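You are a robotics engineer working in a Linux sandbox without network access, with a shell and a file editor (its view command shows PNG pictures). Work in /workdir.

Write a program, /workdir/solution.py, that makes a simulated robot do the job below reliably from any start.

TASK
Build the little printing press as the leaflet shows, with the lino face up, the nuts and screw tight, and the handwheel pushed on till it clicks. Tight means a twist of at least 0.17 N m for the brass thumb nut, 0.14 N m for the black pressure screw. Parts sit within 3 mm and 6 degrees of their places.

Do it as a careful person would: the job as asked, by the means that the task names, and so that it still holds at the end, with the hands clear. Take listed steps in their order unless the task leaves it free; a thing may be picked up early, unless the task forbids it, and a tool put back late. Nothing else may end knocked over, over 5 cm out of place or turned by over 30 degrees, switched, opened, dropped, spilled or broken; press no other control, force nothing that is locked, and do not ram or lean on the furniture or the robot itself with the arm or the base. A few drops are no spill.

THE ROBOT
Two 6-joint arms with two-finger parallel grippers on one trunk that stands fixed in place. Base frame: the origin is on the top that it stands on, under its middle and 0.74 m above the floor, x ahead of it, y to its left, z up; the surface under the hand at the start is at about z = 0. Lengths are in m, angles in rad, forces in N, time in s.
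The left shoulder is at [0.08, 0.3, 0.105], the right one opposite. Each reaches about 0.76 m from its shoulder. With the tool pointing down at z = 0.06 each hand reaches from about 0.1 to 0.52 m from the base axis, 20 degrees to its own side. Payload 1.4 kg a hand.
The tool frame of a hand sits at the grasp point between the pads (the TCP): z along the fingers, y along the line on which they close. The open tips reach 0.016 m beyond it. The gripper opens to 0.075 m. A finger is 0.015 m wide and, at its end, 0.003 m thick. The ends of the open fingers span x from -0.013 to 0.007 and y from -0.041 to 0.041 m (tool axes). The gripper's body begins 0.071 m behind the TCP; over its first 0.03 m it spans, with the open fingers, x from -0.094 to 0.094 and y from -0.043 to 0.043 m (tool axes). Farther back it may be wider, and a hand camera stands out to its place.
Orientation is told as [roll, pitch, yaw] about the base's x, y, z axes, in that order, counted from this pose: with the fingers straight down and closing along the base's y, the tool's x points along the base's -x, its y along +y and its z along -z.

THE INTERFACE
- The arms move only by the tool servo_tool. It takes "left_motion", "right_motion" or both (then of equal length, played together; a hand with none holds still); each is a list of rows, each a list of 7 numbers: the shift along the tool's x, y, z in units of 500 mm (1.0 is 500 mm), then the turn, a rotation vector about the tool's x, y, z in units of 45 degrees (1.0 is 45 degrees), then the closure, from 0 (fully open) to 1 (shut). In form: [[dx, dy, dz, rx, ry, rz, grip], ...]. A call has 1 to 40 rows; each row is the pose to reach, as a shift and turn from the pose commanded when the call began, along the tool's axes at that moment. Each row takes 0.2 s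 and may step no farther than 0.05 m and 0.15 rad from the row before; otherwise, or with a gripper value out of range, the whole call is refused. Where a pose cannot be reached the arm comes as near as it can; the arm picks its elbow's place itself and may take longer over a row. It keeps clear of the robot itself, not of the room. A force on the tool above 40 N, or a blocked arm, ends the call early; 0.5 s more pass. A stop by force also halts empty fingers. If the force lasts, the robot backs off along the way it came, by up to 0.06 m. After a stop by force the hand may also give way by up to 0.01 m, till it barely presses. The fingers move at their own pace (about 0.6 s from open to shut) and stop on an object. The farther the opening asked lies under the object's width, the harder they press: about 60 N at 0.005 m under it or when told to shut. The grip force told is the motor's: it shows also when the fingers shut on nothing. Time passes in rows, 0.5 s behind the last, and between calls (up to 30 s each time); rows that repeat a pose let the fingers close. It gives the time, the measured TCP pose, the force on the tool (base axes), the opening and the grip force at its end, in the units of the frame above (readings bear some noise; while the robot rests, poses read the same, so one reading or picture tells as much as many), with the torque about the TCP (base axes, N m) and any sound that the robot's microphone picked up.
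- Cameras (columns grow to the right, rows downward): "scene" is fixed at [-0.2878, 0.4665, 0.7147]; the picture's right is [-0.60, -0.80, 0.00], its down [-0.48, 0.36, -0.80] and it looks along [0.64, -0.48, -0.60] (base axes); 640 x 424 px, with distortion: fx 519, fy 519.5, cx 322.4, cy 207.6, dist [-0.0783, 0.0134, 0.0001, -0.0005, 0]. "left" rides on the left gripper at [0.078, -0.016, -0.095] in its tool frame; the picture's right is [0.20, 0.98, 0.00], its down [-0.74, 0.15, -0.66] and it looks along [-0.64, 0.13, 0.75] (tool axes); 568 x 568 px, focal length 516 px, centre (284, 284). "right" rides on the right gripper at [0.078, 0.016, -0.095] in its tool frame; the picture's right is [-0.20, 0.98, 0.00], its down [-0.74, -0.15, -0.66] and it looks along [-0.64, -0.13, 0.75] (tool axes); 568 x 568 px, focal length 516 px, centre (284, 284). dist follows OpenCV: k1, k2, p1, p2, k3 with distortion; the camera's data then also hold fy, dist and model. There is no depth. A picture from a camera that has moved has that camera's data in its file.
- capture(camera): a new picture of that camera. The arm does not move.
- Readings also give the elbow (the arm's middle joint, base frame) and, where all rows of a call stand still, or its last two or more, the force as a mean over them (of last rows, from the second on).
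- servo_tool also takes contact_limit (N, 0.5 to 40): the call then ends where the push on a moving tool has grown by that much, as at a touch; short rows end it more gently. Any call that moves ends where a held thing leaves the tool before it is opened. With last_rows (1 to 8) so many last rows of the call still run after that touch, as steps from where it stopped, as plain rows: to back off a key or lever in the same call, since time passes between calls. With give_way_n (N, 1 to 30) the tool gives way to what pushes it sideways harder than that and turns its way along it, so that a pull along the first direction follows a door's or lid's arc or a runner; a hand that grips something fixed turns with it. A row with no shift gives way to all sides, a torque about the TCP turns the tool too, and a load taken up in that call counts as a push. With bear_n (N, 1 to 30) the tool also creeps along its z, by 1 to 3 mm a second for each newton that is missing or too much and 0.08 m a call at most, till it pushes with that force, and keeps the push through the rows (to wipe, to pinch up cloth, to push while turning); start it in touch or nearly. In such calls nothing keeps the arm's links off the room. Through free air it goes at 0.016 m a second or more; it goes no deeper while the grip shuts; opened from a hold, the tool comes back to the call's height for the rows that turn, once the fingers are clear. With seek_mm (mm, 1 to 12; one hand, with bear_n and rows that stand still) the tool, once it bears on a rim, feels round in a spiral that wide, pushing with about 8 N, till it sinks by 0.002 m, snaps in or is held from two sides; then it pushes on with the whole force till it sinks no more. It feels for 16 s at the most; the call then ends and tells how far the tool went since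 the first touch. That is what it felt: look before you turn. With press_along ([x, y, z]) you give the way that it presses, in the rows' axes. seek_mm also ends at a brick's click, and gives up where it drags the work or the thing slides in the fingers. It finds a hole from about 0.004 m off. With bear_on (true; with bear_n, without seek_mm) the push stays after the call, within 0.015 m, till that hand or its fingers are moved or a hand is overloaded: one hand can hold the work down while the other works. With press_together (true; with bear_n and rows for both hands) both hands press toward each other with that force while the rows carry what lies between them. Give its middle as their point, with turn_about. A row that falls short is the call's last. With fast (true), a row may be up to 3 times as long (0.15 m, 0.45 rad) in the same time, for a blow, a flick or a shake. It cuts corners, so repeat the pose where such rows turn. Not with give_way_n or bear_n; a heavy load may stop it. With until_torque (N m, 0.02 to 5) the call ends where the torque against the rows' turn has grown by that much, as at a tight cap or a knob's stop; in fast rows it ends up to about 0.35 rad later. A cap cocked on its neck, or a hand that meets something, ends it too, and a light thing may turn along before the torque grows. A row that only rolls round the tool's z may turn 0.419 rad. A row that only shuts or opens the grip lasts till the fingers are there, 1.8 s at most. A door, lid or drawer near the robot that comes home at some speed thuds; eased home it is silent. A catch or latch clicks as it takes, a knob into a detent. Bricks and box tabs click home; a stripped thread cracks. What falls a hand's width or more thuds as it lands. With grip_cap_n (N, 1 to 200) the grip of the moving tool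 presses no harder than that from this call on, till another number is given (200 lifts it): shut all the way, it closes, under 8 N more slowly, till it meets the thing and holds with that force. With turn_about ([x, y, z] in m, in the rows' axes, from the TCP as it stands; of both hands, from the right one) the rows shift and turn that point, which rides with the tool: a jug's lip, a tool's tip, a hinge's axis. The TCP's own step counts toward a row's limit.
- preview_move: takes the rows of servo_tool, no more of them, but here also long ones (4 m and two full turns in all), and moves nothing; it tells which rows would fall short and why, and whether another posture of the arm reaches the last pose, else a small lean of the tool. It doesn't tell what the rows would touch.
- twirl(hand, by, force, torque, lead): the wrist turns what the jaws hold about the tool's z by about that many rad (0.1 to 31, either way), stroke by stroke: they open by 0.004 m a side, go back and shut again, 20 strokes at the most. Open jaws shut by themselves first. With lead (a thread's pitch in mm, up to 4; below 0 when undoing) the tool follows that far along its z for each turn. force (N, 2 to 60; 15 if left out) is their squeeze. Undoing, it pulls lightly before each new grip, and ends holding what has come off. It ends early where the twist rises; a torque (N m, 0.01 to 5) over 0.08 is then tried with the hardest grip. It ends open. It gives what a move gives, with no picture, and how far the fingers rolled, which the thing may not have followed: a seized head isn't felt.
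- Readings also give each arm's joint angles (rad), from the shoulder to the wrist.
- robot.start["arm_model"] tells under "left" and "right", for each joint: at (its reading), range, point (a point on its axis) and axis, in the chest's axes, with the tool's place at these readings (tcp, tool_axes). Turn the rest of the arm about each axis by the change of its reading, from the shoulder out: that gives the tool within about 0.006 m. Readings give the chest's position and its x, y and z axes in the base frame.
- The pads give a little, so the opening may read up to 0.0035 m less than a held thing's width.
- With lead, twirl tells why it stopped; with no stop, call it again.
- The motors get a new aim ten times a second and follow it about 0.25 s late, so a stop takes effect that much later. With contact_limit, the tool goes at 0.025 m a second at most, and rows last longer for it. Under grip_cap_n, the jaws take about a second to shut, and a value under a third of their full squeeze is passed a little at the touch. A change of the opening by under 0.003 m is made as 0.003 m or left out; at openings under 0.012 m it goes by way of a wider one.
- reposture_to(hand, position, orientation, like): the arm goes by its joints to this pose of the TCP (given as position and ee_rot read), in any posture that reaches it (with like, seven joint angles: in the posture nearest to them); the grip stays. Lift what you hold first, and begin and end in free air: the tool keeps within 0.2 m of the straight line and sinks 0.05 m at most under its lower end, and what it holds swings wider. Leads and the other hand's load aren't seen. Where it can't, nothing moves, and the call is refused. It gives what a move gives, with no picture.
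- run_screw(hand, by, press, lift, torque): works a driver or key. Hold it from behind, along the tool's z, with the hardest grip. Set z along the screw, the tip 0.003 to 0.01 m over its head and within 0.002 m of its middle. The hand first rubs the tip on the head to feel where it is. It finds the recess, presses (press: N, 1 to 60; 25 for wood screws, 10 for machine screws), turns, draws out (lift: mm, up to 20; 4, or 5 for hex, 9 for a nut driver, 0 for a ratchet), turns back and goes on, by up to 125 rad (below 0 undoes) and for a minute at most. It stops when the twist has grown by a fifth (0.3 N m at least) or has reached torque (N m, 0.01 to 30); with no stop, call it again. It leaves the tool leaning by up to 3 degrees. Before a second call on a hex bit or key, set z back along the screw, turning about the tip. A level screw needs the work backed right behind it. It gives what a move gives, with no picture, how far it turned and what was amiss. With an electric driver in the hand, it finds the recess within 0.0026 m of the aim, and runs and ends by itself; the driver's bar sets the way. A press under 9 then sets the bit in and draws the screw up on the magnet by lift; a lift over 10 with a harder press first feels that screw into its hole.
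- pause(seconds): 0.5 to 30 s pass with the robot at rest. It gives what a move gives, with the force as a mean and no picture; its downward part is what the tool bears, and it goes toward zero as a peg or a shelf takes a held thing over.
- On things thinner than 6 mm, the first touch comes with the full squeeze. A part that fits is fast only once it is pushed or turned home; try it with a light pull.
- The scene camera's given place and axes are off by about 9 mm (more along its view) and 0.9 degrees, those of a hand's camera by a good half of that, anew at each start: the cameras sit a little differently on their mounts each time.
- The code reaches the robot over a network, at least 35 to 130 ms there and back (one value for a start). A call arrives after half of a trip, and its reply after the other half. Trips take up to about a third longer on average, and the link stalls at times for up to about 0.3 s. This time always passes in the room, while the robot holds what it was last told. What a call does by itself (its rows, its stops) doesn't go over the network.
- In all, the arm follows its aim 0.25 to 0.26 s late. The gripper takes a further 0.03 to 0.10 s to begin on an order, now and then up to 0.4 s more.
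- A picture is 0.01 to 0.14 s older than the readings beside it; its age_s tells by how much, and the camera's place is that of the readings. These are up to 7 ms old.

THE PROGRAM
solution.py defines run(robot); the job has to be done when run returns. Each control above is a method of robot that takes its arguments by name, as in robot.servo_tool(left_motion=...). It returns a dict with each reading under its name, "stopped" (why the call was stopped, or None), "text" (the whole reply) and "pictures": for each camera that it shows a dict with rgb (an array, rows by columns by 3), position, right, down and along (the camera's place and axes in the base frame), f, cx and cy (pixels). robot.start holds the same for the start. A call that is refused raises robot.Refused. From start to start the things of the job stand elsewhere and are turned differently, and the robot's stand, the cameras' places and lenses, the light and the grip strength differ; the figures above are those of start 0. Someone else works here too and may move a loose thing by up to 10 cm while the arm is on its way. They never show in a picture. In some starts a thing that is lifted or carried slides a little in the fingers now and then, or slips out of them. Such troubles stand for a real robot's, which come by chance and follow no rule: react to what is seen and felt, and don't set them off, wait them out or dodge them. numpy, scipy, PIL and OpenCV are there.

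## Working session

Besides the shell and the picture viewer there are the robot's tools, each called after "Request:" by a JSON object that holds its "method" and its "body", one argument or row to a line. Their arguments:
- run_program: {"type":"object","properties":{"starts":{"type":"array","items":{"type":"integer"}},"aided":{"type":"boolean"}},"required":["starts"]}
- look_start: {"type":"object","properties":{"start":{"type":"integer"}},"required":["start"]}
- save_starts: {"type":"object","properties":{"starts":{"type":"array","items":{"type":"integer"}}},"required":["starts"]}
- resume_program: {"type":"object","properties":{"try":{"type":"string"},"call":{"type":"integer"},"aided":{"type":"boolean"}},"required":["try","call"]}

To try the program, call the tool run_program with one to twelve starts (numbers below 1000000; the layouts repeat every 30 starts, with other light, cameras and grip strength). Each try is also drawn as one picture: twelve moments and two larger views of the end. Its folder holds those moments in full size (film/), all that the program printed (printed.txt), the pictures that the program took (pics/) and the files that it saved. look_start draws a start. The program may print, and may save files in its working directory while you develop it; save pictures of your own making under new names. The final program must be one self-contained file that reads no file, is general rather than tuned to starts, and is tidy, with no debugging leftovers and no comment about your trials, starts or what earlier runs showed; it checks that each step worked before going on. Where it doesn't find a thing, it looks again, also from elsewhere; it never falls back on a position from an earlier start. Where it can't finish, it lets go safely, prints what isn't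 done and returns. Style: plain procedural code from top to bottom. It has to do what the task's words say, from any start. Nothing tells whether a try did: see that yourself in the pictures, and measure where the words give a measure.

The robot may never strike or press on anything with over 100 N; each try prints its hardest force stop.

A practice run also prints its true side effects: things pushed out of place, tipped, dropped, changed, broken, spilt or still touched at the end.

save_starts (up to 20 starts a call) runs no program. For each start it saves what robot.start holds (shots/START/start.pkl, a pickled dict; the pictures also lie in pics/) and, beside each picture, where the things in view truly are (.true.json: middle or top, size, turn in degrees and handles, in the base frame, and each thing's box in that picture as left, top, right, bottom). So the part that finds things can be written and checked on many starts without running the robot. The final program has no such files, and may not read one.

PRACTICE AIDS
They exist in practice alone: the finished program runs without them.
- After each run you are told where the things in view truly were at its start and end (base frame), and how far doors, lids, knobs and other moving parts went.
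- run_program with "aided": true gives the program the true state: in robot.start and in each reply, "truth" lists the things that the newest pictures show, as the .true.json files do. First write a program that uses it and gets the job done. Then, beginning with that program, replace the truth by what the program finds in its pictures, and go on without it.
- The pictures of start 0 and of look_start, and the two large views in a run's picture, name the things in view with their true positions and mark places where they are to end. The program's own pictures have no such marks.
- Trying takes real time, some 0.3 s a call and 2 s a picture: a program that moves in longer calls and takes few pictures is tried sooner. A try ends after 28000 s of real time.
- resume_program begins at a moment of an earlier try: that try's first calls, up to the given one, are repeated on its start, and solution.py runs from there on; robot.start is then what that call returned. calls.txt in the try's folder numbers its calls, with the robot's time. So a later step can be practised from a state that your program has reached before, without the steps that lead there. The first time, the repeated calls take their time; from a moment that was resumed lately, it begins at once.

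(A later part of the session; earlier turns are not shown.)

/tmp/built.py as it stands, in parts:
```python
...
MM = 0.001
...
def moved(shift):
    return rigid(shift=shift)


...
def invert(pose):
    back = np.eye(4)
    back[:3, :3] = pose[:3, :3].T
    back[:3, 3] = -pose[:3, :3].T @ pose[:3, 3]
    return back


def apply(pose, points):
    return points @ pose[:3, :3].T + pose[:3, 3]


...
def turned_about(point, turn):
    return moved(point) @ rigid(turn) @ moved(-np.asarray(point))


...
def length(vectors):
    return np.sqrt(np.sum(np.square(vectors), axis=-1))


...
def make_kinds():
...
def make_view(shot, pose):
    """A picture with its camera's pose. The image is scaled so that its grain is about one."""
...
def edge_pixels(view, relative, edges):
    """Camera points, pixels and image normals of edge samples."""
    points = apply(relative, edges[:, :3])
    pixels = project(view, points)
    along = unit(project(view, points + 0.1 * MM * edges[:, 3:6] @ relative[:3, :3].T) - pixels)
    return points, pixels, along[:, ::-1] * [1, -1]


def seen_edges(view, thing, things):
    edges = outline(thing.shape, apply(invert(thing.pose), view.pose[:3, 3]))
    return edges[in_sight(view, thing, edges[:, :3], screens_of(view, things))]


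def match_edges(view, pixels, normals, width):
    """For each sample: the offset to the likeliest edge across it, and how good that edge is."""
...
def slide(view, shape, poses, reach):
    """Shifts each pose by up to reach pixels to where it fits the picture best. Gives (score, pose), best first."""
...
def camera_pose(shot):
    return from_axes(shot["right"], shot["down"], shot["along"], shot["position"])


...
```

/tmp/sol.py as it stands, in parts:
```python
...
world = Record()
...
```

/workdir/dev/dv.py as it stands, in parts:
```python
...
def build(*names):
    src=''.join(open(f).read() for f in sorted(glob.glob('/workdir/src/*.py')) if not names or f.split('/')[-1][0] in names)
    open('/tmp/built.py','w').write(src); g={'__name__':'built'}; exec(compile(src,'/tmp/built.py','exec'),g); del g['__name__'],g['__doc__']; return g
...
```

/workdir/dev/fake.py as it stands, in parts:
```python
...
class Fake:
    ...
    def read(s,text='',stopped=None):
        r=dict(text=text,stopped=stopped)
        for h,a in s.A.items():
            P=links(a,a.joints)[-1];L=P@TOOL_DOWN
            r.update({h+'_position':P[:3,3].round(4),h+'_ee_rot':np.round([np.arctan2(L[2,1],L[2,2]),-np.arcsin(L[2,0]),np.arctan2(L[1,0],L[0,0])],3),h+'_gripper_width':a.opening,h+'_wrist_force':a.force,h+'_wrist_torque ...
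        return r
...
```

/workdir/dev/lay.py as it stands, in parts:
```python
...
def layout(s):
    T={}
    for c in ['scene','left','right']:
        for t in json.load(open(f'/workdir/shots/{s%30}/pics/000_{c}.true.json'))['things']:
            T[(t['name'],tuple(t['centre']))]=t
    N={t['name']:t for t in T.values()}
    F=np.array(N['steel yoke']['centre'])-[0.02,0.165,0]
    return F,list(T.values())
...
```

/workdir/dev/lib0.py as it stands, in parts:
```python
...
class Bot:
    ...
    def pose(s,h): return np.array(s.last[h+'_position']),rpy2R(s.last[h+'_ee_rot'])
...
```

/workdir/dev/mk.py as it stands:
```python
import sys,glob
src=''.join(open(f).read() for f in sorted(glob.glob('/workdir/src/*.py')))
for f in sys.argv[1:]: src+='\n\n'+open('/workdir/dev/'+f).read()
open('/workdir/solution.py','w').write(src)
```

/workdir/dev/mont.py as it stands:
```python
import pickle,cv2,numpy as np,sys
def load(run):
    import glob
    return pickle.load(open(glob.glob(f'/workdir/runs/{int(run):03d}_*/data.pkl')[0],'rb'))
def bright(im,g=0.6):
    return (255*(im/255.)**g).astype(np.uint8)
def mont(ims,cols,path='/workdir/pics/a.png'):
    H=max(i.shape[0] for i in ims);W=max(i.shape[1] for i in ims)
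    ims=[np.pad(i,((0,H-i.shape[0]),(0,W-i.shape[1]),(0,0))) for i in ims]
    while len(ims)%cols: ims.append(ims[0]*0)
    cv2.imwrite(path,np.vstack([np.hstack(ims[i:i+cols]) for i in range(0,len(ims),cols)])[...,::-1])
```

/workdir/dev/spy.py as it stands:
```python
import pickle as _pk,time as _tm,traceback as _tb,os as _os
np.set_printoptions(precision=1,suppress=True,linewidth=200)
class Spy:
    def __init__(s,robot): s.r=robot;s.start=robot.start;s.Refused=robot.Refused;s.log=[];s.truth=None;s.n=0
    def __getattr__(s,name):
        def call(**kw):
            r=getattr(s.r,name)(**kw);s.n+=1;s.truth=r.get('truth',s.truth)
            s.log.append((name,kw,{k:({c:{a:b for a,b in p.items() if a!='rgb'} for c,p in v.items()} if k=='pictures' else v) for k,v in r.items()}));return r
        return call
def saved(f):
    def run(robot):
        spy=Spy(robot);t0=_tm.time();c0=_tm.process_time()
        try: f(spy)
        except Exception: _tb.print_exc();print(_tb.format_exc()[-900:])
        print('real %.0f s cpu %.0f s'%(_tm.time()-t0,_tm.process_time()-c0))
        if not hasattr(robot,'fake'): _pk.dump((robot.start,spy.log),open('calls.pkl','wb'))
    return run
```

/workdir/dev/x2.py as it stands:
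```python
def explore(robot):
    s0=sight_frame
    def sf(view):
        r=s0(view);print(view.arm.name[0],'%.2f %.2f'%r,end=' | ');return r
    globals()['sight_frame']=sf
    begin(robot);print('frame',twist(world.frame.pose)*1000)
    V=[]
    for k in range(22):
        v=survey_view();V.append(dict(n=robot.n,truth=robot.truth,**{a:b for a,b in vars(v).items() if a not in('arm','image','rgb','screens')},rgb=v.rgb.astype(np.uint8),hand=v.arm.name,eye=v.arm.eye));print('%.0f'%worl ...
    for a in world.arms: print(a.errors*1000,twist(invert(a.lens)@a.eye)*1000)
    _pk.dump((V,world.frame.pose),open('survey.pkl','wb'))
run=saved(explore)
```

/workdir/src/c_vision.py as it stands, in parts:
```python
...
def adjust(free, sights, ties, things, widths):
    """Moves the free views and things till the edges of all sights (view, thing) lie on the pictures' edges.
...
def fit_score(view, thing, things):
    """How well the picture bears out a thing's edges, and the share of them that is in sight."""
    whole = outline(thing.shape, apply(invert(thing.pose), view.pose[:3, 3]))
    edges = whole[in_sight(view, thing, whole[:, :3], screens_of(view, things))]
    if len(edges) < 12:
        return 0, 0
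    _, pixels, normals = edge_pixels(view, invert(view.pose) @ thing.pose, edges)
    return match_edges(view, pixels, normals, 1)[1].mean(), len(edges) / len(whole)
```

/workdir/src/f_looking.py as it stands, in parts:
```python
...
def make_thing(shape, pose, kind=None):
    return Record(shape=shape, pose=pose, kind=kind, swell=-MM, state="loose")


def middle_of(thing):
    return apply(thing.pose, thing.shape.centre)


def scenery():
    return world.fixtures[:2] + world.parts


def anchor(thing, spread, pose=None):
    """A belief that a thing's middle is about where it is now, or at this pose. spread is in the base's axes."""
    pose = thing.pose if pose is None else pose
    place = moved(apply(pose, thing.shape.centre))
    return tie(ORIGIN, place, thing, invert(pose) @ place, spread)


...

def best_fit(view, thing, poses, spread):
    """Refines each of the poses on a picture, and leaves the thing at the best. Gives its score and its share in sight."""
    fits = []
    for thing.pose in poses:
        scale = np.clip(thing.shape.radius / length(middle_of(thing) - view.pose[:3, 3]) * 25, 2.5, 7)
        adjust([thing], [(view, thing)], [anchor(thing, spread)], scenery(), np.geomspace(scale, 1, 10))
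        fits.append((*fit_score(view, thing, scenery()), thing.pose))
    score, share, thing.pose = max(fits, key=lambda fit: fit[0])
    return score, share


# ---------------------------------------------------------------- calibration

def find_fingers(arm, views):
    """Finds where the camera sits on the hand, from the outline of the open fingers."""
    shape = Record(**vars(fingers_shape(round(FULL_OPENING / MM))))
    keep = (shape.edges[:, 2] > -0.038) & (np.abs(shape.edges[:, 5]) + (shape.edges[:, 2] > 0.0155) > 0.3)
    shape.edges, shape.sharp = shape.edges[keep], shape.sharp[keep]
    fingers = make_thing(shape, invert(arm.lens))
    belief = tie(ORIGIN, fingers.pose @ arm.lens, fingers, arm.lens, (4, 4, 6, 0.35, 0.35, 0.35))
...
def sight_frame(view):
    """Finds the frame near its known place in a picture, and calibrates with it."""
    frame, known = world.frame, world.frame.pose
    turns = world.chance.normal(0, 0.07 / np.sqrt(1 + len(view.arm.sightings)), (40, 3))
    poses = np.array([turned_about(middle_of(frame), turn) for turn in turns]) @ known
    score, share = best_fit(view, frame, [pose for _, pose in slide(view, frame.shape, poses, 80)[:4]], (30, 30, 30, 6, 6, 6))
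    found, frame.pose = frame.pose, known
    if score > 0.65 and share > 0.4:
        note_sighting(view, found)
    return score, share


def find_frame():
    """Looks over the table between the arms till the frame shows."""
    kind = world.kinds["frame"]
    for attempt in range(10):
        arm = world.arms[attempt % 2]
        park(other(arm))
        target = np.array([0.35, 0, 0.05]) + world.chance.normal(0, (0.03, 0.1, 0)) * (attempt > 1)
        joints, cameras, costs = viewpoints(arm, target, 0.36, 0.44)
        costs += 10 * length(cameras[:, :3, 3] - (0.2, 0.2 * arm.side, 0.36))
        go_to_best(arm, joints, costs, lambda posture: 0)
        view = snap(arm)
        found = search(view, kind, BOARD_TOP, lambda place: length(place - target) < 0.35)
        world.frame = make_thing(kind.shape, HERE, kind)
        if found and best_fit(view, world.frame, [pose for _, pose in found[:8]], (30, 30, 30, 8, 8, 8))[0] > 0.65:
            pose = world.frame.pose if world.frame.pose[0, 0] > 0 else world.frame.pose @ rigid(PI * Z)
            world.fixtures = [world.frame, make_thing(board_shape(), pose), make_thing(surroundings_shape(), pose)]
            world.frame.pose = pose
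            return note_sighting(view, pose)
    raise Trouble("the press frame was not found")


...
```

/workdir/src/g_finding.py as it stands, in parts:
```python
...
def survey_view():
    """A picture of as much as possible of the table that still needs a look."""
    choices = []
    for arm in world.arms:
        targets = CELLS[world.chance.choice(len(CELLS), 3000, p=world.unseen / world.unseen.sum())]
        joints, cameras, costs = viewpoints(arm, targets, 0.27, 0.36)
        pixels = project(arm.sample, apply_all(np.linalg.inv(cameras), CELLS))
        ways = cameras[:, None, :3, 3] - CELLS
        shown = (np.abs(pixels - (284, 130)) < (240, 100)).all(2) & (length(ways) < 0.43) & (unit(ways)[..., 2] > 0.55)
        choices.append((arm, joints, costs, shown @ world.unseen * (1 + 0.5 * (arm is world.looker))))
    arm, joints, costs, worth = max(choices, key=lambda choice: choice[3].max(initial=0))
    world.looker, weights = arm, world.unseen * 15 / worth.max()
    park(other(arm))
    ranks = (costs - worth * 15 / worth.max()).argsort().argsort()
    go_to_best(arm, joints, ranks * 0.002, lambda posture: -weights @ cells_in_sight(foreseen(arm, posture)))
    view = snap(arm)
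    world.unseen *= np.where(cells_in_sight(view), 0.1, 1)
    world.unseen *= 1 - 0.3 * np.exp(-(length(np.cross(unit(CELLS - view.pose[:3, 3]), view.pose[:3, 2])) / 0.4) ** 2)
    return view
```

Request:
{"method": "run_program", "body": {
  "starts": [12,17,28,21],
  "aided": true
}}

```text
start 12: the program ran to its end; ended at 74 s after 36 calls; force stops 0; side effects: none; picture: runs/017_start12/film.png
truly, at the start (base frame, m): bronze fork bearing middle [0.258, 0.377, 0.009], turned -63.0 degrees; black pressure block middle [0.313, 0.136, 0.014], turned -176.0 degrees; bronze fork bearing middle [0.301, 0.214, 0.024], turned 112.0 degrees; black pressure block middle [0.32, 0.053, 0.014], turned -107.0 degrees; steel roller middle [0.26, -0.237, 0.026], turned 158.0 degrees; press bed middle [0.39, 0.27, 0.021], turned -90.0 degrees; lino block middle [0.138, 0.243, 0.007], turned 180.0 degrees; black rubber roller middle [0.35, -0.225, 0.026], turned 177.0 degrees; steel yoke middle [0.4, 0.135, 0.021], turned -90.0 degrees; brass thumb nut middle [0.33, -0.375, 0.013], turned -170.0 degrees; brass thumb nut middle [0.384, -0.334, 0.013], turned 137.0 degrees; black pressure screw middle [0.493, 0.271, 0.021], turned -94.0 degrees; red handwheel middle [0.326, -0.342, 0.034], turned -180.0 degrees; press frame middle [0.38, -0.03, 0.079], turned -90.0 degrees; press parts board middle [0.36, -0.03, 0.015], turned -90.0 degrees; folded red t-shirt middle [0.31, -0.561, 0.01], turned -91.0 degrees
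truly, at the end (base frame, m): bronze fork bearing middle [0.258, 0.377, 0.009], turned -63.0 degrees; black pressure block middle [0.313, 0.136, 0.014], turned -176.0 degrees; bronze fork bearing middle [0.301, 0.214, 0.024], turned 112.0 degrees; black pressure block middle [0.32, 0.053, 0.014], turned -107.0 degrees; steel roller middle [0.26, -0.237, 0.026], turned 158.0 degrees; press bed middle [0.39, 0.27, 0.021], turned -90.0 degrees; lino block middle [0.138, 0.243, 0.007], turned 180.0 degrees; black rubber roller middle [0.35, -0.225, 0.026], turned 177.0 degrees; steel yoke middle [0.4, 0.135, 0.021], turned -90.0 degrees; green bridge plate middle [0.464, -0.129, 0.013], turned -1.0 degrees; brass thumb nut middle [0.33, -0.375, 0.013], turned -170.0 degrees; brass thumb nut middle [0.384, -0.334, 0.013], turned 137.0 degrees; black pressure screw middle [0.493, 0.271, 0.021], turned -94.0 degrees; red handwheel middle [0.326, -0.342, 0.034], turned -180.0 degrees; press frame middle [0.38, -0.03, 0.079], turned -90.0 degrees; press parts board middle [0.36, -0.03, 0.015], turned -90.0 degrees
l 0.68 1.00 | l 0.64 1.00 | l 0.68 1.00 | l 0.66 1.00 | l 0.67 0.99 | l 0.67 0.99 | l 0.62 0.98 | l 0.68 0.97 | r 0.80 1.00 | r 0.81 1.00 | r 0.81 1.00 | r 0.79 0.97 | r 0.80 1.00 | r 0.81 0.93 | r 0.82 0.99 | frame [383.7 -35.2   6.6   0.1   3.1 -11.7]
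Traceback (most recent call last):
  File "solution.py", line 1192, in run
    try: f(spy)
         ~^^^^^
  File "solution.py", line 1207, in explore
    v=survey_view();V.append(dict(n=robot.n,truth=robot.truth,**{a:b for a,b in vars(v).items() if a not in('arm','image','rgb','screens')},rgb=v.rgb.astype(np.uint8),hand=v.arm.name,eye=v.arm.eye));print('%.0f'%world.unseen.sum(),end=' ')
  File "solution.py", line 1151, in survey_view
    joints, cameras, costs = viewpoints(arm, targets, 0.27, 0.36)
                             ~~~~~~~~~~^^^^^^^^^^^^^^^^^^^^^^^^^^
  File "solution.py", line 966, in viewpoints
    cameras[:, :3] = np.stack([right, np.cross(ways, right), ways, targets - ways * world.chance.uniform(near, far, (count, 1))], 2)
                                                                   ~~~~~~~~^~~~~~~~~~~~~~~~~~~~~~~~~~~~~~~~~~~~~~~~~~~~~~~~~~~~
ValueError: operands could not be broadcast together with shapes (3000,3) (4000,3) 
1192, in run
    try: f(spy)
         ~^^^^^
  File "solution.py", line 1207, in explore
    v=survey_view();V.append(dict(n=robot.n,truth=robot.truth,**{a:b for a,b in vars(v).items() if a not in('arm','image','rgb','screens')},rgb=v.rgb.astype(np.uint8),hand=v.arm.name,eye=v.arm.eye));print('%.0f'%world.unseen.sum(),end=' ')
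  File "solution.py", line 1151, in survey_view
    joints, cameras, costs = viewpoints(arm, targets, 0.27, 0.36)
                             ~~~~~~~~~~^^^^^^^^^^^^^^^^^^^^^^^^^^
  File "solution.py", line 966, in viewpoints
    cameras[:, :3] = np.stack([right, np.cross(ways, right), ways, targets - ways * world.chance.uniform(near, far, (count, 1))], 2)
                                                                   ~~~~~~~~^~~~~~~~~~~~~~~~~~~~~~~~~~~~~~~~~~~~~~~~~~~~~~~~~~~~
ValueError: operands could not be broadcast together with shapes (3000,3) (4000,3) 

real 75 s cpu 15 s

start 17: the program ran to its end; ended at 66 s after 30 calls; force stops 0; side effects: none; picture: runs/017_start17/film.png
truly, at the start (base frame, m): bronze fork bearing middle [0.223, 0.11, 0.024], turned -79.0 degrees; black pressure block middle [0.469, 0.242, 0.014], turned -81.0 degrees; bronze fork bearing middle [0.135, 0.198, 0.018], turned 34.0 degrees; black pressure block middle [0.472, -0.074, 0.014], turned 81.0 degrees; steel roller middle [0.26, -0.187, 0.026], turned 149.0 degrees; press bed middle [0.39, 0.32, 0.021], turned -90.0 degrees; lino block middle [0.248, 0.025, 0.013], turned 122.0 degrees; black rubber roller middle [0.35, -0.175, 0.026], turned 173.0 degrees; steel yoke middle [0.4, 0.185, 0.021], turned -90.0 degrees; green bridge plate middle [0.43, -0.125, 0.019], turned -1.0 degrees; brass thumb nut middle [0.516, -0.337, 0.01], turned -60.0 degrees; brass thumb nut middle [0.401, -0.316, 0.013], turned 81.0 degrees; black pressure screw middle [0.315, 0.196, 0.021], turned -140.0 degrees; red handwheel middle [0.326, -0.292, 0.034], turned -180.0 degrees; folded red t-shirt middle [0.3, -0.515, 0.031], turned -89.0 degrees; folded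 red t-shirt middle [0.31, -0.511, 0.01], turned -91.0 degrees
truly, at the end (base frame, m): bronze fork bearing middle [0.223, 0.11, 0.024], turned -79.0 degrees; black pressure block middle [0.469, 0.242, 0.014], turned -81.0 degrees; bronze fork bearing middle [0.135, 0.198, 0.018], turned 34.0 degrees; black pressure block middle [0.472, -0.074, 0.014], turned 81.0 degrees; steel roller middle [0.26, -0.187, 0.026], turned 149.0 degrees; press bed middle [0.39, 0.32, 0.021], turned -90.0 degrees; lino block middle [0.248, 0.025, 0.013], turned 122.0 degrees; black rubber roller middle [0.35, -0.175, 0.026], turned 173.0 degrees; steel yoke middle [0.4, 0.185, 0.021], turned -90.0 degrees; green bridge plate middle [0.43, -0.125, 0.019], turned -1.0 degrees; brass thumb nut middle [0.516, -0.337, 0.01], turned -60.0 degrees; brass thumb nut middle [0.401, -0.316, 0.013], turned 81.0 degrees; black pressure screw middle [0.315, 0.196, 0.021], turned -140.0 degrees; red handwheel middle [0.326, -0.292, 0.034], turned -180.0 degrees; press frame middle [0.38, 0.02, 0.079], turned -90.0 degrees; press parts board middle [0.36, 0.02, 0.015], turned -90.0 degrees
l 0.83 1.00 | l 0.79 1.00 | l 0.78 1.00 | l 0.81 0.98 | l 0.81 0.95 | l 0.83 0.99 | r 0.76 1.00 | r 0.78 1.00 | r 0.78 0.99 | r 0.80 0.96 | r 0.77 1.00 | r 0.81 0.99 | r 0.77 0.96 | frame [377.5  16.6   6.2   0.6   1.7 -15. ]
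Traceback (most recent call last):
  File "solution.py", line 1192, in run
    try: f(spy)
         ~^^^^^
  File "solution.py", line 1207, in explore
    v=survey_view();V.append(dict(n=robot.n,truth=robot.truth,**{a:b for a,b in vars(v).items() if a not in('arm','image','rgb','screens')},rgb=v.rgb.astype(np.uint8),hand=v.arm.name,eye=v.arm.eye));print('%.0f'%world.unseen.sum(),end=' ')
  File "solution.py", line 1151, in survey_view
    joints, cameras, costs = viewpoints(arm, targets, 0.27, 0.36)
                             ~~~~~~~~~~^^^^^^^^^^^^^^^^^^^^^^^^^^
  File "solution.py", line 966, in viewpoints
    cameras[:, :3] = np.stack([right, np.cross(ways, right), ways, targets - ways * world.chance.uniform(near, far, (count, 1))], 2)
                                                                   ~~~~~~~~^~~~~~~~~~~~~~~~~~~~~~~~~~~~~~~~~~~~~~~~~~~~~~~~~~~~
ValueError: operands could not be broadcast together with shapes (3000,3) (4000,3) 
1192, in run
    try: f(spy)
         ~^^^^^
  File "solution.py", line 1207, in explore
    v=survey_view();V.append(dict(n=robot.n,truth=robot.truth,**{a:b for a,b in vars(v).items() if a not in('arm','image','rgb','screens')},rgb=v.rgb.astype(np.uint8),hand=v.arm.name,eye=v.arm.eye));print('%.0f'%world.unseen.sum(),end=' ')
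  File "solution.py", line 1151, in survey_view
    joints, cameras, costs = viewpoints(arm, targets, 0.27, 0.36)
                             ~~~~~~~~~~^^^^^^^^^^^^^^^^^^^^^^^^^^
  File "solution.py", line 966, in viewpoints
    cameras[:, :3] = np.stack([right, np.cross(ways, right), ways, targets - ways * world.chance.uniform(near, far, (count, 1))], 2)
                                                                   ~~~~~~~~^~~~~~~~~~~~~~~~~~~~~~~~~~~~~~~~~~~~~~~~~~~~~~~~~~~~
ValueError: operands could not be broadcast together with shapes (3000,3) (4000,3) 

real 67 s cpu 13 s

start 28: the program ran to its end; ended at 92 s after 42 calls; force stops 0; side effects: none; picture: runs/017_start28/film.png
truly, at the start (base frame, m): bronze fork bearing middle [0.176, 0.119, 0.024], turned -171.0 degrees; black pressure block middle [0.304, 0.134, 0.014], turned 125.0 degrees; bronze fork bearing middle [0.135, -0.042, 0.018], turned 104.0 degrees; black pressure block middle [0.28, 0.045, 0.014], turned -90.0 degrees; steel roller middle [0.21, -0.287, 0.026], turned 153.0 degrees; press bed middle [0.34, 0.22, 0.021], turned -90.0 degrees; lino block middle [0.148, 0.214, 0.011], turned -28.0 degrees; black rubber roller middle [0.3, -0.275, 0.026], turned 176.0 degrees; steel yoke middle [0.35, 0.085, 0.021], turned -90.0 degrees; green bridge plate middle [0.376, -0.257, 0.023], turned -73.0 degrees; brass thumb nut middle [0.398, -0.422, 0.013], turned -155.0 degrees; brass thumb nut middle [0.444, -0.473, 0.011], turned 178.0 degrees; black pressure screw middle [0.459, 0.172, 0.021], turned -40.0 degrees; red handwheel middle [0.276, -0.392, 0.034], turned -180.0 degrees; press frame middle [0.33, -0.08, 0.079], turned -90.0 degrees; press parts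 board middle [0.31, -0.08, 0.015], turned -90.0 degrees
truly, at the end (base frame, m): bronze fork bearing middle [0.176, 0.119, 0.024], turned -171.0 degrees; black pressure block middle [0.304, 0.134, 0.014], turned 125.0 degrees; bronze fork bearing middle [0.135, -0.042, 0.018], turned 104.0 degrees; black pressure block middle [0.28, 0.045, 0.014], turned -90.0 degrees; press bed middle [0.34, 0.22, 0.021], turned -90.0 degrees; lino block middle [0.148, 0.214, 0.011], turned -28.0 degrees; black rubber roller middle [0.3, -0.275, 0.026], turned 176.0 degrees; steel yoke middle [0.35, 0.085, 0.021], turned -90.0 degrees; green bridge plate middle [0.376, -0.257, 0.023], turned -73.0 degrees; brass thumb nut middle [0.398, -0.422, 0.013], turned -155.0 degrees; brass thumb nut middle [0.444, -0.473, 0.011], turned 178.0 degrees; black pressure screw middle [0.459, 0.172, 0.021], turned -40.0 degrees; red handwheel middle [0.276, -0.392, 0.034], turned -180.0 degrees; press frame middle [0.33, -0.08, 0.079], turned -90.0 degrees; press parts board middle [0.31, -0.08, 0.015], turned -90.0 degrees; blue relief ink can middle [0.512, 0.58, 0.027], turned -90.0 degrees
l 0.43 1.00 | l 0.52 1.00 | l 0.74 0.99 | l 0.73 0.92 | l 0.74 1.00 | l 0.71 0.96 | l 0.71 1.00 | l 0.76 0.96 | l 0.76 1.00 | r 0.76 1.00 | r 0.49 0.99 | r 0.77 0.92 | r 0.78 0.99 | r 0.76 0.98 | r 0.75 0.99 | r 0.76 0.97 | frame [329.7 -74.3   7.3  -0.4   4.6  34.4]
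Traceback (most recent call last):
  File "solution.py", line 1192, in run
    try: f(spy)
         ~^^^^^
  File "solution.py", line 1207, in explore
    v=survey_view();V.append(dict(n=robot.n,truth=robot.truth,**{a:b for a,b in vars(v).items() if a not in('arm','image','rgb','screens')},rgb=v.rgb.astype(np.uint8),hand=v.arm.name,eye=v.arm.eye));print('%.0f'%world.unseen.sum(),end=' ')
  File "solution.py", line 1151, in survey_view
    joints, cameras, costs = viewpoints(arm, targets, 0.27, 0.36)
                             ~~~~~~~~~~^^^^^^^^^^^^^^^^^^^^^^^^^^
  File "solution.py", line 966, in viewpoints
    cameras[:, :3] = np.stack([right, np.cross(ways, right), ways, targets - ways * world.chance.uniform(near, far, (count, 1))], 2)
                                                                   ~~~~~~~~^~~~~~~~~~~~~~~~~~~~~~~~~~~~~~~~~~~~~~~~~~~~~~~~~~~~
ValueError: operands could not be broadcast together with shapes (3000,3) (4000,3) 
1192, in run
    try: f(spy)
         ~^^^^^
  File "solution.py", line 1207, in explore
    v=survey_view();V.append(dict(n=robot.n,truth=robot.truth,**{a:b for a,b in vars(v).items() if a not in('arm','image','rgb','screens')},rgb=v.rgb.astype(np.uint8),hand=v.arm.name,eye=v.arm.eye));print('%.0f'%world.unseen.sum(),end=' ')
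  File "solution.py", line 1151, in survey_view
    joints, cameras, costs = viewpoints(arm, targets, 0.27, 0.36)
                             ~~~~~~~~~~^^^^^^^^^^^^^^^^^^^^^^^^^^
  File "solution.py", line 966, in viewpoints
    cameras[:, :3] = np.stack([right, np.cross(ways, right), ways, targets - ways * world.chance.uniform(near, far, (count, 1))], 2)
                                                                   ~~~~~~~~^~~~~~~~~~~~~~~~~~~~~~~~~~~~~~~~~~~~~~~~~~~~~~~~~~~~
ValueError: operands could not be broadcast together with shapes (3000,3) (4000,3) 

real 91 s cpu 16 s

start 21: the program ran to its end; ended at 82 s after 38 calls; force stops 0; side effects: none; picture: runs/017_start21/film.png
truly, at the start (base frame, m): bronze fork bearing middle [0.179, -0.11, 0.014], turned 102.0 degrees; black pressure block middle [0.33, 0.115, 0.014], turned -90.0 degrees; bronze fork bearing middle [0.155, 0.253, 0.018], turned -56.0 degrees; steel roller middle [0.26, -0.287, 0.026], turned 157.0 degrees; press bed middle [0.39, 0.22, 0.021], turned -90.0 degrees; lino block middle [0.13, 0.113, 0.007], turned 13.0 degrees; black rubber roller middle [0.35, -0.275, 0.026], turned 172.0 degrees; steel yoke middle [0.4, 0.085, 0.021], turned -90.0 degrees; green bridge plate middle [0.467, -0.282, 0.023], turned -69.0 degrees; brass thumb nut middle [0.483, -0.448, 0.013], turned -61.0 degrees; brass thumb nut middle [0.387, -0.384, 0.013], turned -142.0 degrees; black pressure screw middle [0.496, 0.105, 0.021], turned -66.0 degrees; red handwheel middle [0.326, -0.392, 0.034], turned -180.0 degrees; press frame middle [0.38, -0.08, 0.079], turned -90.0 degrees; press parts board middle [0.36, -0.08, 0.015], turned -90.0 degrees; blue relief ink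 can middle [0.562, 0.58, 0.027], turned -90.0 degrees
truly, at the end (base frame, m): black pressure block middle [0.33, 0.115, 0.014], turned -90.0 degrees; bronze fork bearing middle [0.155, 0.253, 0.018], turned -56.0 degrees; black pressure block middle [0.497, -0.009, 0.014], turned -23.0 degrees; steel roller middle [0.26, -0.287, 0.026], turned 157.0 degrees; press bed middle [0.39, 0.22, 0.021], turned -90.0 degrees; lino block middle [0.13, 0.113, 0.007], turned 13.0 degrees; black rubber roller middle [0.35, -0.275, 0.026], turned 172.0 degrees; steel yoke middle [0.4, 0.085, 0.021], turned -90.0 degrees; green bridge plate middle [0.467, -0.282, 0.023], turned -69.0 degrees; brass thumb nut middle [0.483, -0.448, 0.013], turned -61.0 degrees; brass thumb nut middle [0.387, -0.384, 0.013], turned -142.0 degrees; black pressure screw middle [0.496, 0.105, 0.021], turned -66.0 degrees; red handwheel middle [0.326, -0.392, 0.034], turned -180.0 degrees; press frame middle [0.38, -0.08, 0.079], turned -90.0 degrees; press parts board middle [0.36, -0.08, 0.015], turned -90.0 degrees; blue relief ink can middle [0.562, 0.58, 0.027], turned -90.0 degrees
l 0.71 0.99 | l 0.69 0.98 | l 0.74 1.00 | l 0.70 0.97 | l 0.64 0.94 | l 0.68 0.96 | l 0.66 1.00 | l 0.66 0.99 | r 0.78 0.97 | r 0.80 1.00 | r 0.79 0.89 | r 0.79 0.95 | r 0.83 0.96 | r 0.80 0.95 | frame [381.8 -76.9   5.8  -0.3   3.6   0.5]
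Traceback (most recent call last):
  File "solution.py", line 1192, in run
    try: f(spy)
         ~^^^^^
  File "solution.py", line 1207, in explore
    v=survey_view();V.append(dict(n=robot.n,truth=robot.truth,**{a:b for a,b in vars(v).items() if a not in('arm','image','rgb','screens')},rgb=v.rgb.astype(np.uint8),hand=v.arm.name,eye=v.arm.eye));print('%.0f'%world.unseen.sum(),end=' ')
  File "solution.py", line 1151, in survey_view
    joints, cameras, costs = viewpoints(arm, targets, 0.27, 0.36)
                             ~~~~~~~~~~^^^^^^^^^^^^^^^^^^^^^^^^^^
  File "solution.py", line 966, in viewpoints
    cameras[:, :3] = np.stack([right, np.cross(ways, right), ways, targets - ways * world.chance.uniform(near, far, (count, 1))], 2)
                                                                   ~~~~~~~~^~~~~~~~~~~~~~~~~~~~~~~~~~~~~~~~~~~~~~~~~~~~~~~~~~~~
ValueError: operands could not be broadcast together with shapes (3000,3) (4000,3) 
1192, in run
    try: f(spy)
         ~^^^^^
  File "solution.py", line 1207, in explore
    v=survey_view();V.append(dict(n=robot.n,truth=robot.truth,**{a:b for a,b in vars(v).items() if a not in('arm','image','rgb','screens')},rgb=v.rgb.astype(np.uint8),hand=v.arm.name,eye=v.arm.eye));print('%.0f'%world.unseen.sum(),end=' ')
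  File "solution.py", line 1151, in survey_view
    joints, cameras, costs = viewpoints(arm, targets, 0.27, 0.36)
                             ~~~~~~~~~~^^^^^^^^^^^^^^^^^^^^^^^^^^
  File "solution.py", line 966, in viewpoints
    cameras[:, :3] = np.stack([right, np.cross(ways, right), ways, targets - ways * world.chance.uniform(near, far, (count, 1))], 2)
                                                                   ~~~~~~~~^~~~~~~~~~~~~~~~~~~~~~~~~~~~~~~~~~~~~~~~~~~~~~~~~~~~
ValueError: operands could not be broadcast together with shapes (3000,3) (4000,3) 

real 81 s cpu 15 s
```

```bash
cd /workdir; sed -i 's/world.chance.choice(len(CELLS), 3000,/world.chance.choice(len(CELLS), 4000,/' src/g_finding.py; sed -i 's/except Exception: _tb.print_exc();print(_tb.format_exc()\[-900:\])/except Exception: print(_tb.format_exc()[-600:])/' dev/spy.py; ls runs/017_start28/pics | head -12; cd dev; cat > rec.py <<'E'
from dv import *
def shots(run):
    d=glob.glob(f'/workdir/runs/{run}*')[0];start,log=pickle.load(open(d+'/calls.pkl','rb'));out=[];last=start
    for i,(name,kw,r) in enumerate(log):
        if name=='capture':
            c=kw['camera'];p=dict(r['pictures'][c]);p['rgb']=cv2.imread(f'{d}/pics/{i+1:03d}_{c}.png')[...,::-1];out.append(dict(n=i+1,hand=c,pic=p,read=last,truth=r.get('truth')))
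        elif 'left_position' in r: last=r
    return start,out
E
cat > c4.py <<'E'
from rec import *
from lay import layout
G=build();globals().update(G);K=make_kinds();sh=K['frame'].shape;rng=np.random.default_rng(0)
world.fixtures=[];world.parts=[];ims=[]
def sharp(view,thing):
    _,px,nr=edge_pixels(view,invert(view.pose)@thing.pose,seen_edges(view,thing,[]));m,w=match_edges(view,px,nr,3)
    return (w*(abs(m)<1)).sum()/w.sum()
for run,s in(('017_start12',12),('017_start28',28),('017_start21',21),('016_start20',20)):
    st,S=shots(run);F=moved([*layout(s)[0][:2],0.006])
    for x in S[:5]+S[10:12]:
        v=make_view(x['pic'],camera_pose(x['pic']));t=make_thing(sh,F)
        P=np.array([turned_about(middle_of(t),w)@F for w in rng.normal(0,0.05,(40,3))]);C=slide(v,sh,P,80);o=[]
        for sc,p in C[:3]:
            a,_=best_fit(v,t,[p],(30,30,30,6,6,6));b=sharp(v,t);a2,_=best_fit(v,t,[t.pose],(30,30,30,6,6,6));o.append('%.2f:%.2f/%.2f>%.2f'%(sc,a,b,a2))
        print(s,x['hand'][0],'grain %.2f'%(np.sqrt(v.rgb+4).mean()/v.image.mean()),*o)
E
python c4.py
```

```text
000_left.json
000_left.png
000_right.json
000_right.png
000_scene.json
000_scene.png
004_left.json
004_left.png
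009_right.json
009_right.png
015_left.json
015_left.pngTraceback (most recent call last):
  File "/workdir/dev/c4.py", line 9, in <module>
    st,S=shots(run);F=moved([*layout(s)[0][:2],0.006])
         ~~~~~^^^^^
  File "/workdir/dev/rec.py", line 3, in shots
    d=glob.glob(f'/workdir/runs/{run}*')[0];start,log=pickle.load(open(d+'/calls.pkl','rb'));out=[];last=start
                                                                  ~~~~^^^^^^^^^^^^^^^^^^^^^
FileNotFoundError: [Errno 2] No such file or directory: '/workdir/runs/017_start12/calls.pkl'
```

```bash
cd /workdir; ls runs/017_start28/pics | wc -l;  ls runs/016_start3/pics | wc -l; python - <<'E'
s=open('dev/spy.py').read()
s=s.replace("if not hasattr(robot,'fake'):","if type(robot).__name__!='Fake':")
s=s.replace("{a:b for a,b in p.items() if a!='rgb'}","{a:(cv2.imencode('.png',b)[1] if a=='rgb' else b) for a,b in p.items()}")
open('dev/spy.py','w').write(s)
s=open('dev/rec.py').read()
s=s.replace("cv2.imread(f'{d}/pics/{i+1:03d}_{c}.png')[...,::-1]","cv2.imdecode(p['rgb'],1)")
s+='''def pics(run):
    import json
    out=[]
    for f in sorted(glob.glob(f'/workdir/runs/{run}/pics/*t.png')):
        if '/000_' in f: continue
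        p=json.load(open(f[:-3]+'json'));p['rgb']=cv2.imread(f)[...,::-1];out.append(dict(hand=f.split('_')[-1][:-4],pic=p))
    return out
'''
open('dev/rec.py','w').write(s)
s=open('dev/c4.py').read()
s=s.replace("st,S=shots(run)","S=pics(run)").replace("S[:5]+S[10:12]","S[:5]")
open('dev/c4.py','w').write(s)
E
cd dev; python c4.py
```

```text
42
84
12 l grain 0.15 0.72:0.69/0.88>0.69 0.71:0.35/0.49>0.69 0.71:0.43/0.58>0.69
12 l grain 0.21 0.81:0.68/0.89>0.68 0.81:0.68/0.88>0.68 0.80:0.68/0.89>0.68
12 l grain 0.16 0.75:0.32/0.50>0.34 0.75:0.40/0.53>0.64 0.74:0.44/0.54>0.64
12 l grain 0.17 0.82:0.60/0.78>0.68 0.82:0.31/0.47>0.68 0.79:0.68/0.86>0.68
12 l grain 0.16 0.78:0.66/0.81>0.66 0.77:0.40/0.54>0.64 0.77:0.64/0.78>0.66
28 l grain 0.08 0.70:0.78/0.95>0.78 0.70:0.50/0.64>0.78 0.69:0.78/0.94>0.78
28 r grain 0.16 0.75:0.75/0.90>0.75 0.73:0.75/0.90>0.75 0.73:0.75/0.90>0.75
28 l grain 0.09 0.79:0.75/0.89>0.75 0.79:0.75/0.89>0.75 0.78:0.75/0.89>0.75
28 l grain 0.11 0.80:0.74/0.89>0.74 0.80:0.41/0.56>0.46 0.80:0.48/0.65>0.48
28 l grain 0.10 0.78:0.74/0.91>0.74 0.77:0.74/0.90>0.74 0.77:0.74/0.91>0.74
21 l grain 0.17 0.70:0.70/0.91>0.70 0.69:0.70/0.91>0.70 0.69:0.70/0.90>0.70
21 r grain 0.10 0.65:0.51/0.66>0.80 0.65:0.80/0.90>0.80 0.65:0.31/0.40>0.36
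21 l grain 0.17 0.80:0.71/0.88>0.71 0.80:0.71/0.88>0.71 0.79:0.71/0.88>0.71
21 l grain 0.22 0.79:0.34/0.64>0.69 0.79:0.44/0.67>0.44 0.79:0.69/0.86>0.69
21 l grain 0.17 0.81:0.74/0.92>0.74 0.81:0.74/0.92>0.74 0.81:0.74/0.92>0.74
20 l grain 0.09 0.60:0.31/0.60>0.34 0.59:0.33/0.61>0.32 0.59:0.33/0.62>0.34
20 r grain 0.08 0.53:0.29/0.45>0.64 0.53:0.25/0.44>0.29 0.53:0.38/0.61>0.38
20 l grain 0.13 0.77:0.42/0.60>0.79 0.77:0.38/0.56>0.79 0.76:0.48/0.63>0.53
20 r grain 0.08 0.76:0.77/0.91>0.77 0.76:0.33/0.47>0.39 0.75:0.77/0.91>0.77
20 l grain 0.11 0.78:0.81/0.93>0.81 0.78:0.81/0.93>0.81 0.78:0.81/0.93>0.81
```

```bash
cd /workdir; python - <<'E'
s=open('src/c_vision.py').read()
s=s.replace('''    return match_edges(view, pixels, normals, 1)[1].mean(), len(edges) / len(whole)''','''    misses, worths = match_edges(view, pixels, normals, 3)
    return np.mean(worths * (np.abs(misses) < 1.2)) / (0.7 * worths.mean() + 0.24), len(edges) / len(whole)''')
open('src/c_vision.py','w').write(s)
s=open('src/f_looking.py').read()
a=s.index("def best_fit");b=s.index("# ---------------------------------------------------------------- calibration")
s=s[:a]+'''def best_fit(view, thing, poses, spread):
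    """Refines each of the poses on a picture, and leaves the thing at the best. Gives its score and its share in sight."""
    fits = []
    for thing.pose in poses:
        belief = anchor(thing, spread)
        widest = np.clip(thing.shape.radius / length(middle_of(thing) - view.pose[:3, 3]) * 25, 2.5, 8)
        for _ in range(4):
            before = thing.pose
            adjust([thing], [(view, thing)], [belief], scenery(), np.geomspace(widest, 1, 8))
            if length(apply(thing.pose, thing.shape.corners) - apply(before, thing.shape.corners)).max() < 2 * MM:
                break
        fits.append((*fit_score(view, thing, scenery()), thing.pose))
        if fits[-1][0] > 0.85:
            break
    score, share, thing.pose = max(fits, key=lambda fit: fit[0])
    return score, share


'''+s[b:]
s=s.replace("score > 0.65 and","score > 0.75 and").replace("[0] > 0.65:","[0] > 0.75:")
open('src/f_looking.py','w').write(s)
E
cd dev; python c4.py | cut -c1-70 | head -20;cd /tmp/w;  python /workdir/dev/fake.py 20 spy.py x2.py 2>&1 | tail -6; cd /workdir; python dev/mk.py spy.py x2.py
```

```text
12 l grain 0.15 0.72:0.91/0.88>0.92 0.71:0.91/0.88>0.91 0.71:0.91/0.88
12 l grain 0.21 0.81:0.94/0.89>0.93 0.81:0.93/0.89>0.94 0.80:0.94/0.89
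12 l grain 0.16 0.75:0.85/0.80>0.85 0.75:0.85/0.81>0.86 0.74:0.86/0.81
12 l grain 0.17 0.82:0.89/0.86>0.89 0.82:0.89/0.86>0.89 0.79:0.89/0.86
12 l grain 0.16 0.78:0.87/0.81>0.86 0.77:0.87/0.81>0.87 0.77:0.87/0.82
28 l grain 0.08 0.70:0.99/0.94>0.99 0.70:0.99/0.95>0.99 0.69:0.99/0.94
28 r grain 0.16 0.75:0.94/0.90>0.94 0.73:0.95/0.90>0.94 0.73:0.94/0.90
28 l grain 0.09 0.79:0.96/0.89>0.96 0.79:0.96/0.89>0.96 0.78:0.96/0.89
28 l grain 0.11 0.80:0.94/0.89>0.94 0.80:0.67/0.65>0.94 0.80:0.65/0.64
28 l grain 0.10 0.78:0.97/0.91>0.97 0.77:0.97/0.91>0.97 0.77:0.97/0.91
21 l grain 0.17 0.70:0.93/0.90>0.93 0.69:0.93/0.91>0.93 0.69:0.93/0.90
21 r grain 0.10 0.65:0.95/0.90>0.95 0.65:0.95/0.90>0.95 0.65:0.96/0.90
21 l grain 0.17 0.80:0.93/0.88>0.93 0.80:0.93/0.88>0.93 0.79:0.93/0.88
21 l grain 0.22 0.79:0.91/0.86>0.91 0.79:0.67/0.68>0.67 0.79:0.91/0.86
21 l grain 0.17 0.81:0.95/0.91>0.95 0.81:0.95/0.91>0.95 0.81:0.95/0.92
20 l grain 0.09 0.60:0.57/0.65>0.57 0.59:0.55/0.62>0.56 0.59:0.56/0.65
20 r grain 0.08 0.53:0.97/0.88>0.97 0.53:0.56/0.56>0.97 0.53:0.61/0.61
20 l grain 0.13 0.77:0.97/0.93>0.97 0.77:0.97/0.93>0.97 0.76:0.97/0.93
20 r grain 0.08 0.76:0.95/0.91>0.95 0.76:0.95/0.91>0.95 0.75:0.95/0.91
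20 l grain 0.11 0.78:0.99/0.93>0.99 0.78:0.99/0.93>0.99 0.78:0.99/0.93
== start 20
l 0.94 1.00 | l 0.95 0.93 | l 0.89 1.00 | l 0.98 0.98 | l 0.96 1.00 | l 0.93 0.97 | r 0.89 0.74 | r 0.99 1.00 | r 0.95 1.00 | r 0.95 1.00 | r 0.93 0.98 | r 0.96 0.97 | r 0.98 1.00 | frame [ 380.1 -130.8    5.8   -0.    -0.1   -1.1]
828 662 549 475 409 340 282 234 167 143 127 106 93 79 66 39 35 31 26 23 20 18 [-28.1 -26.2 -32.3  26.9  -1.5   5.6   0.  -29.5 -34.8 -12.    4.2   0.   -1.6  -1.1  -7.1   4.   -3.7  -0.9] [-1.6 -0.7 -6.8  6.5 -2.9 -0.2]
[ -9.5  -4.7   7.3 -74.1  19.2  50.8   0.   -7.6 -20.9 -45.9  12.6   0.    1.4  -8.6  -2.4  -0.1   0.8   1. ] [ 2.1 -8.9 -1.9  1.5 -3.4  4.5]
real 19 s cpu 32 s
rows 872 pictures 38
```

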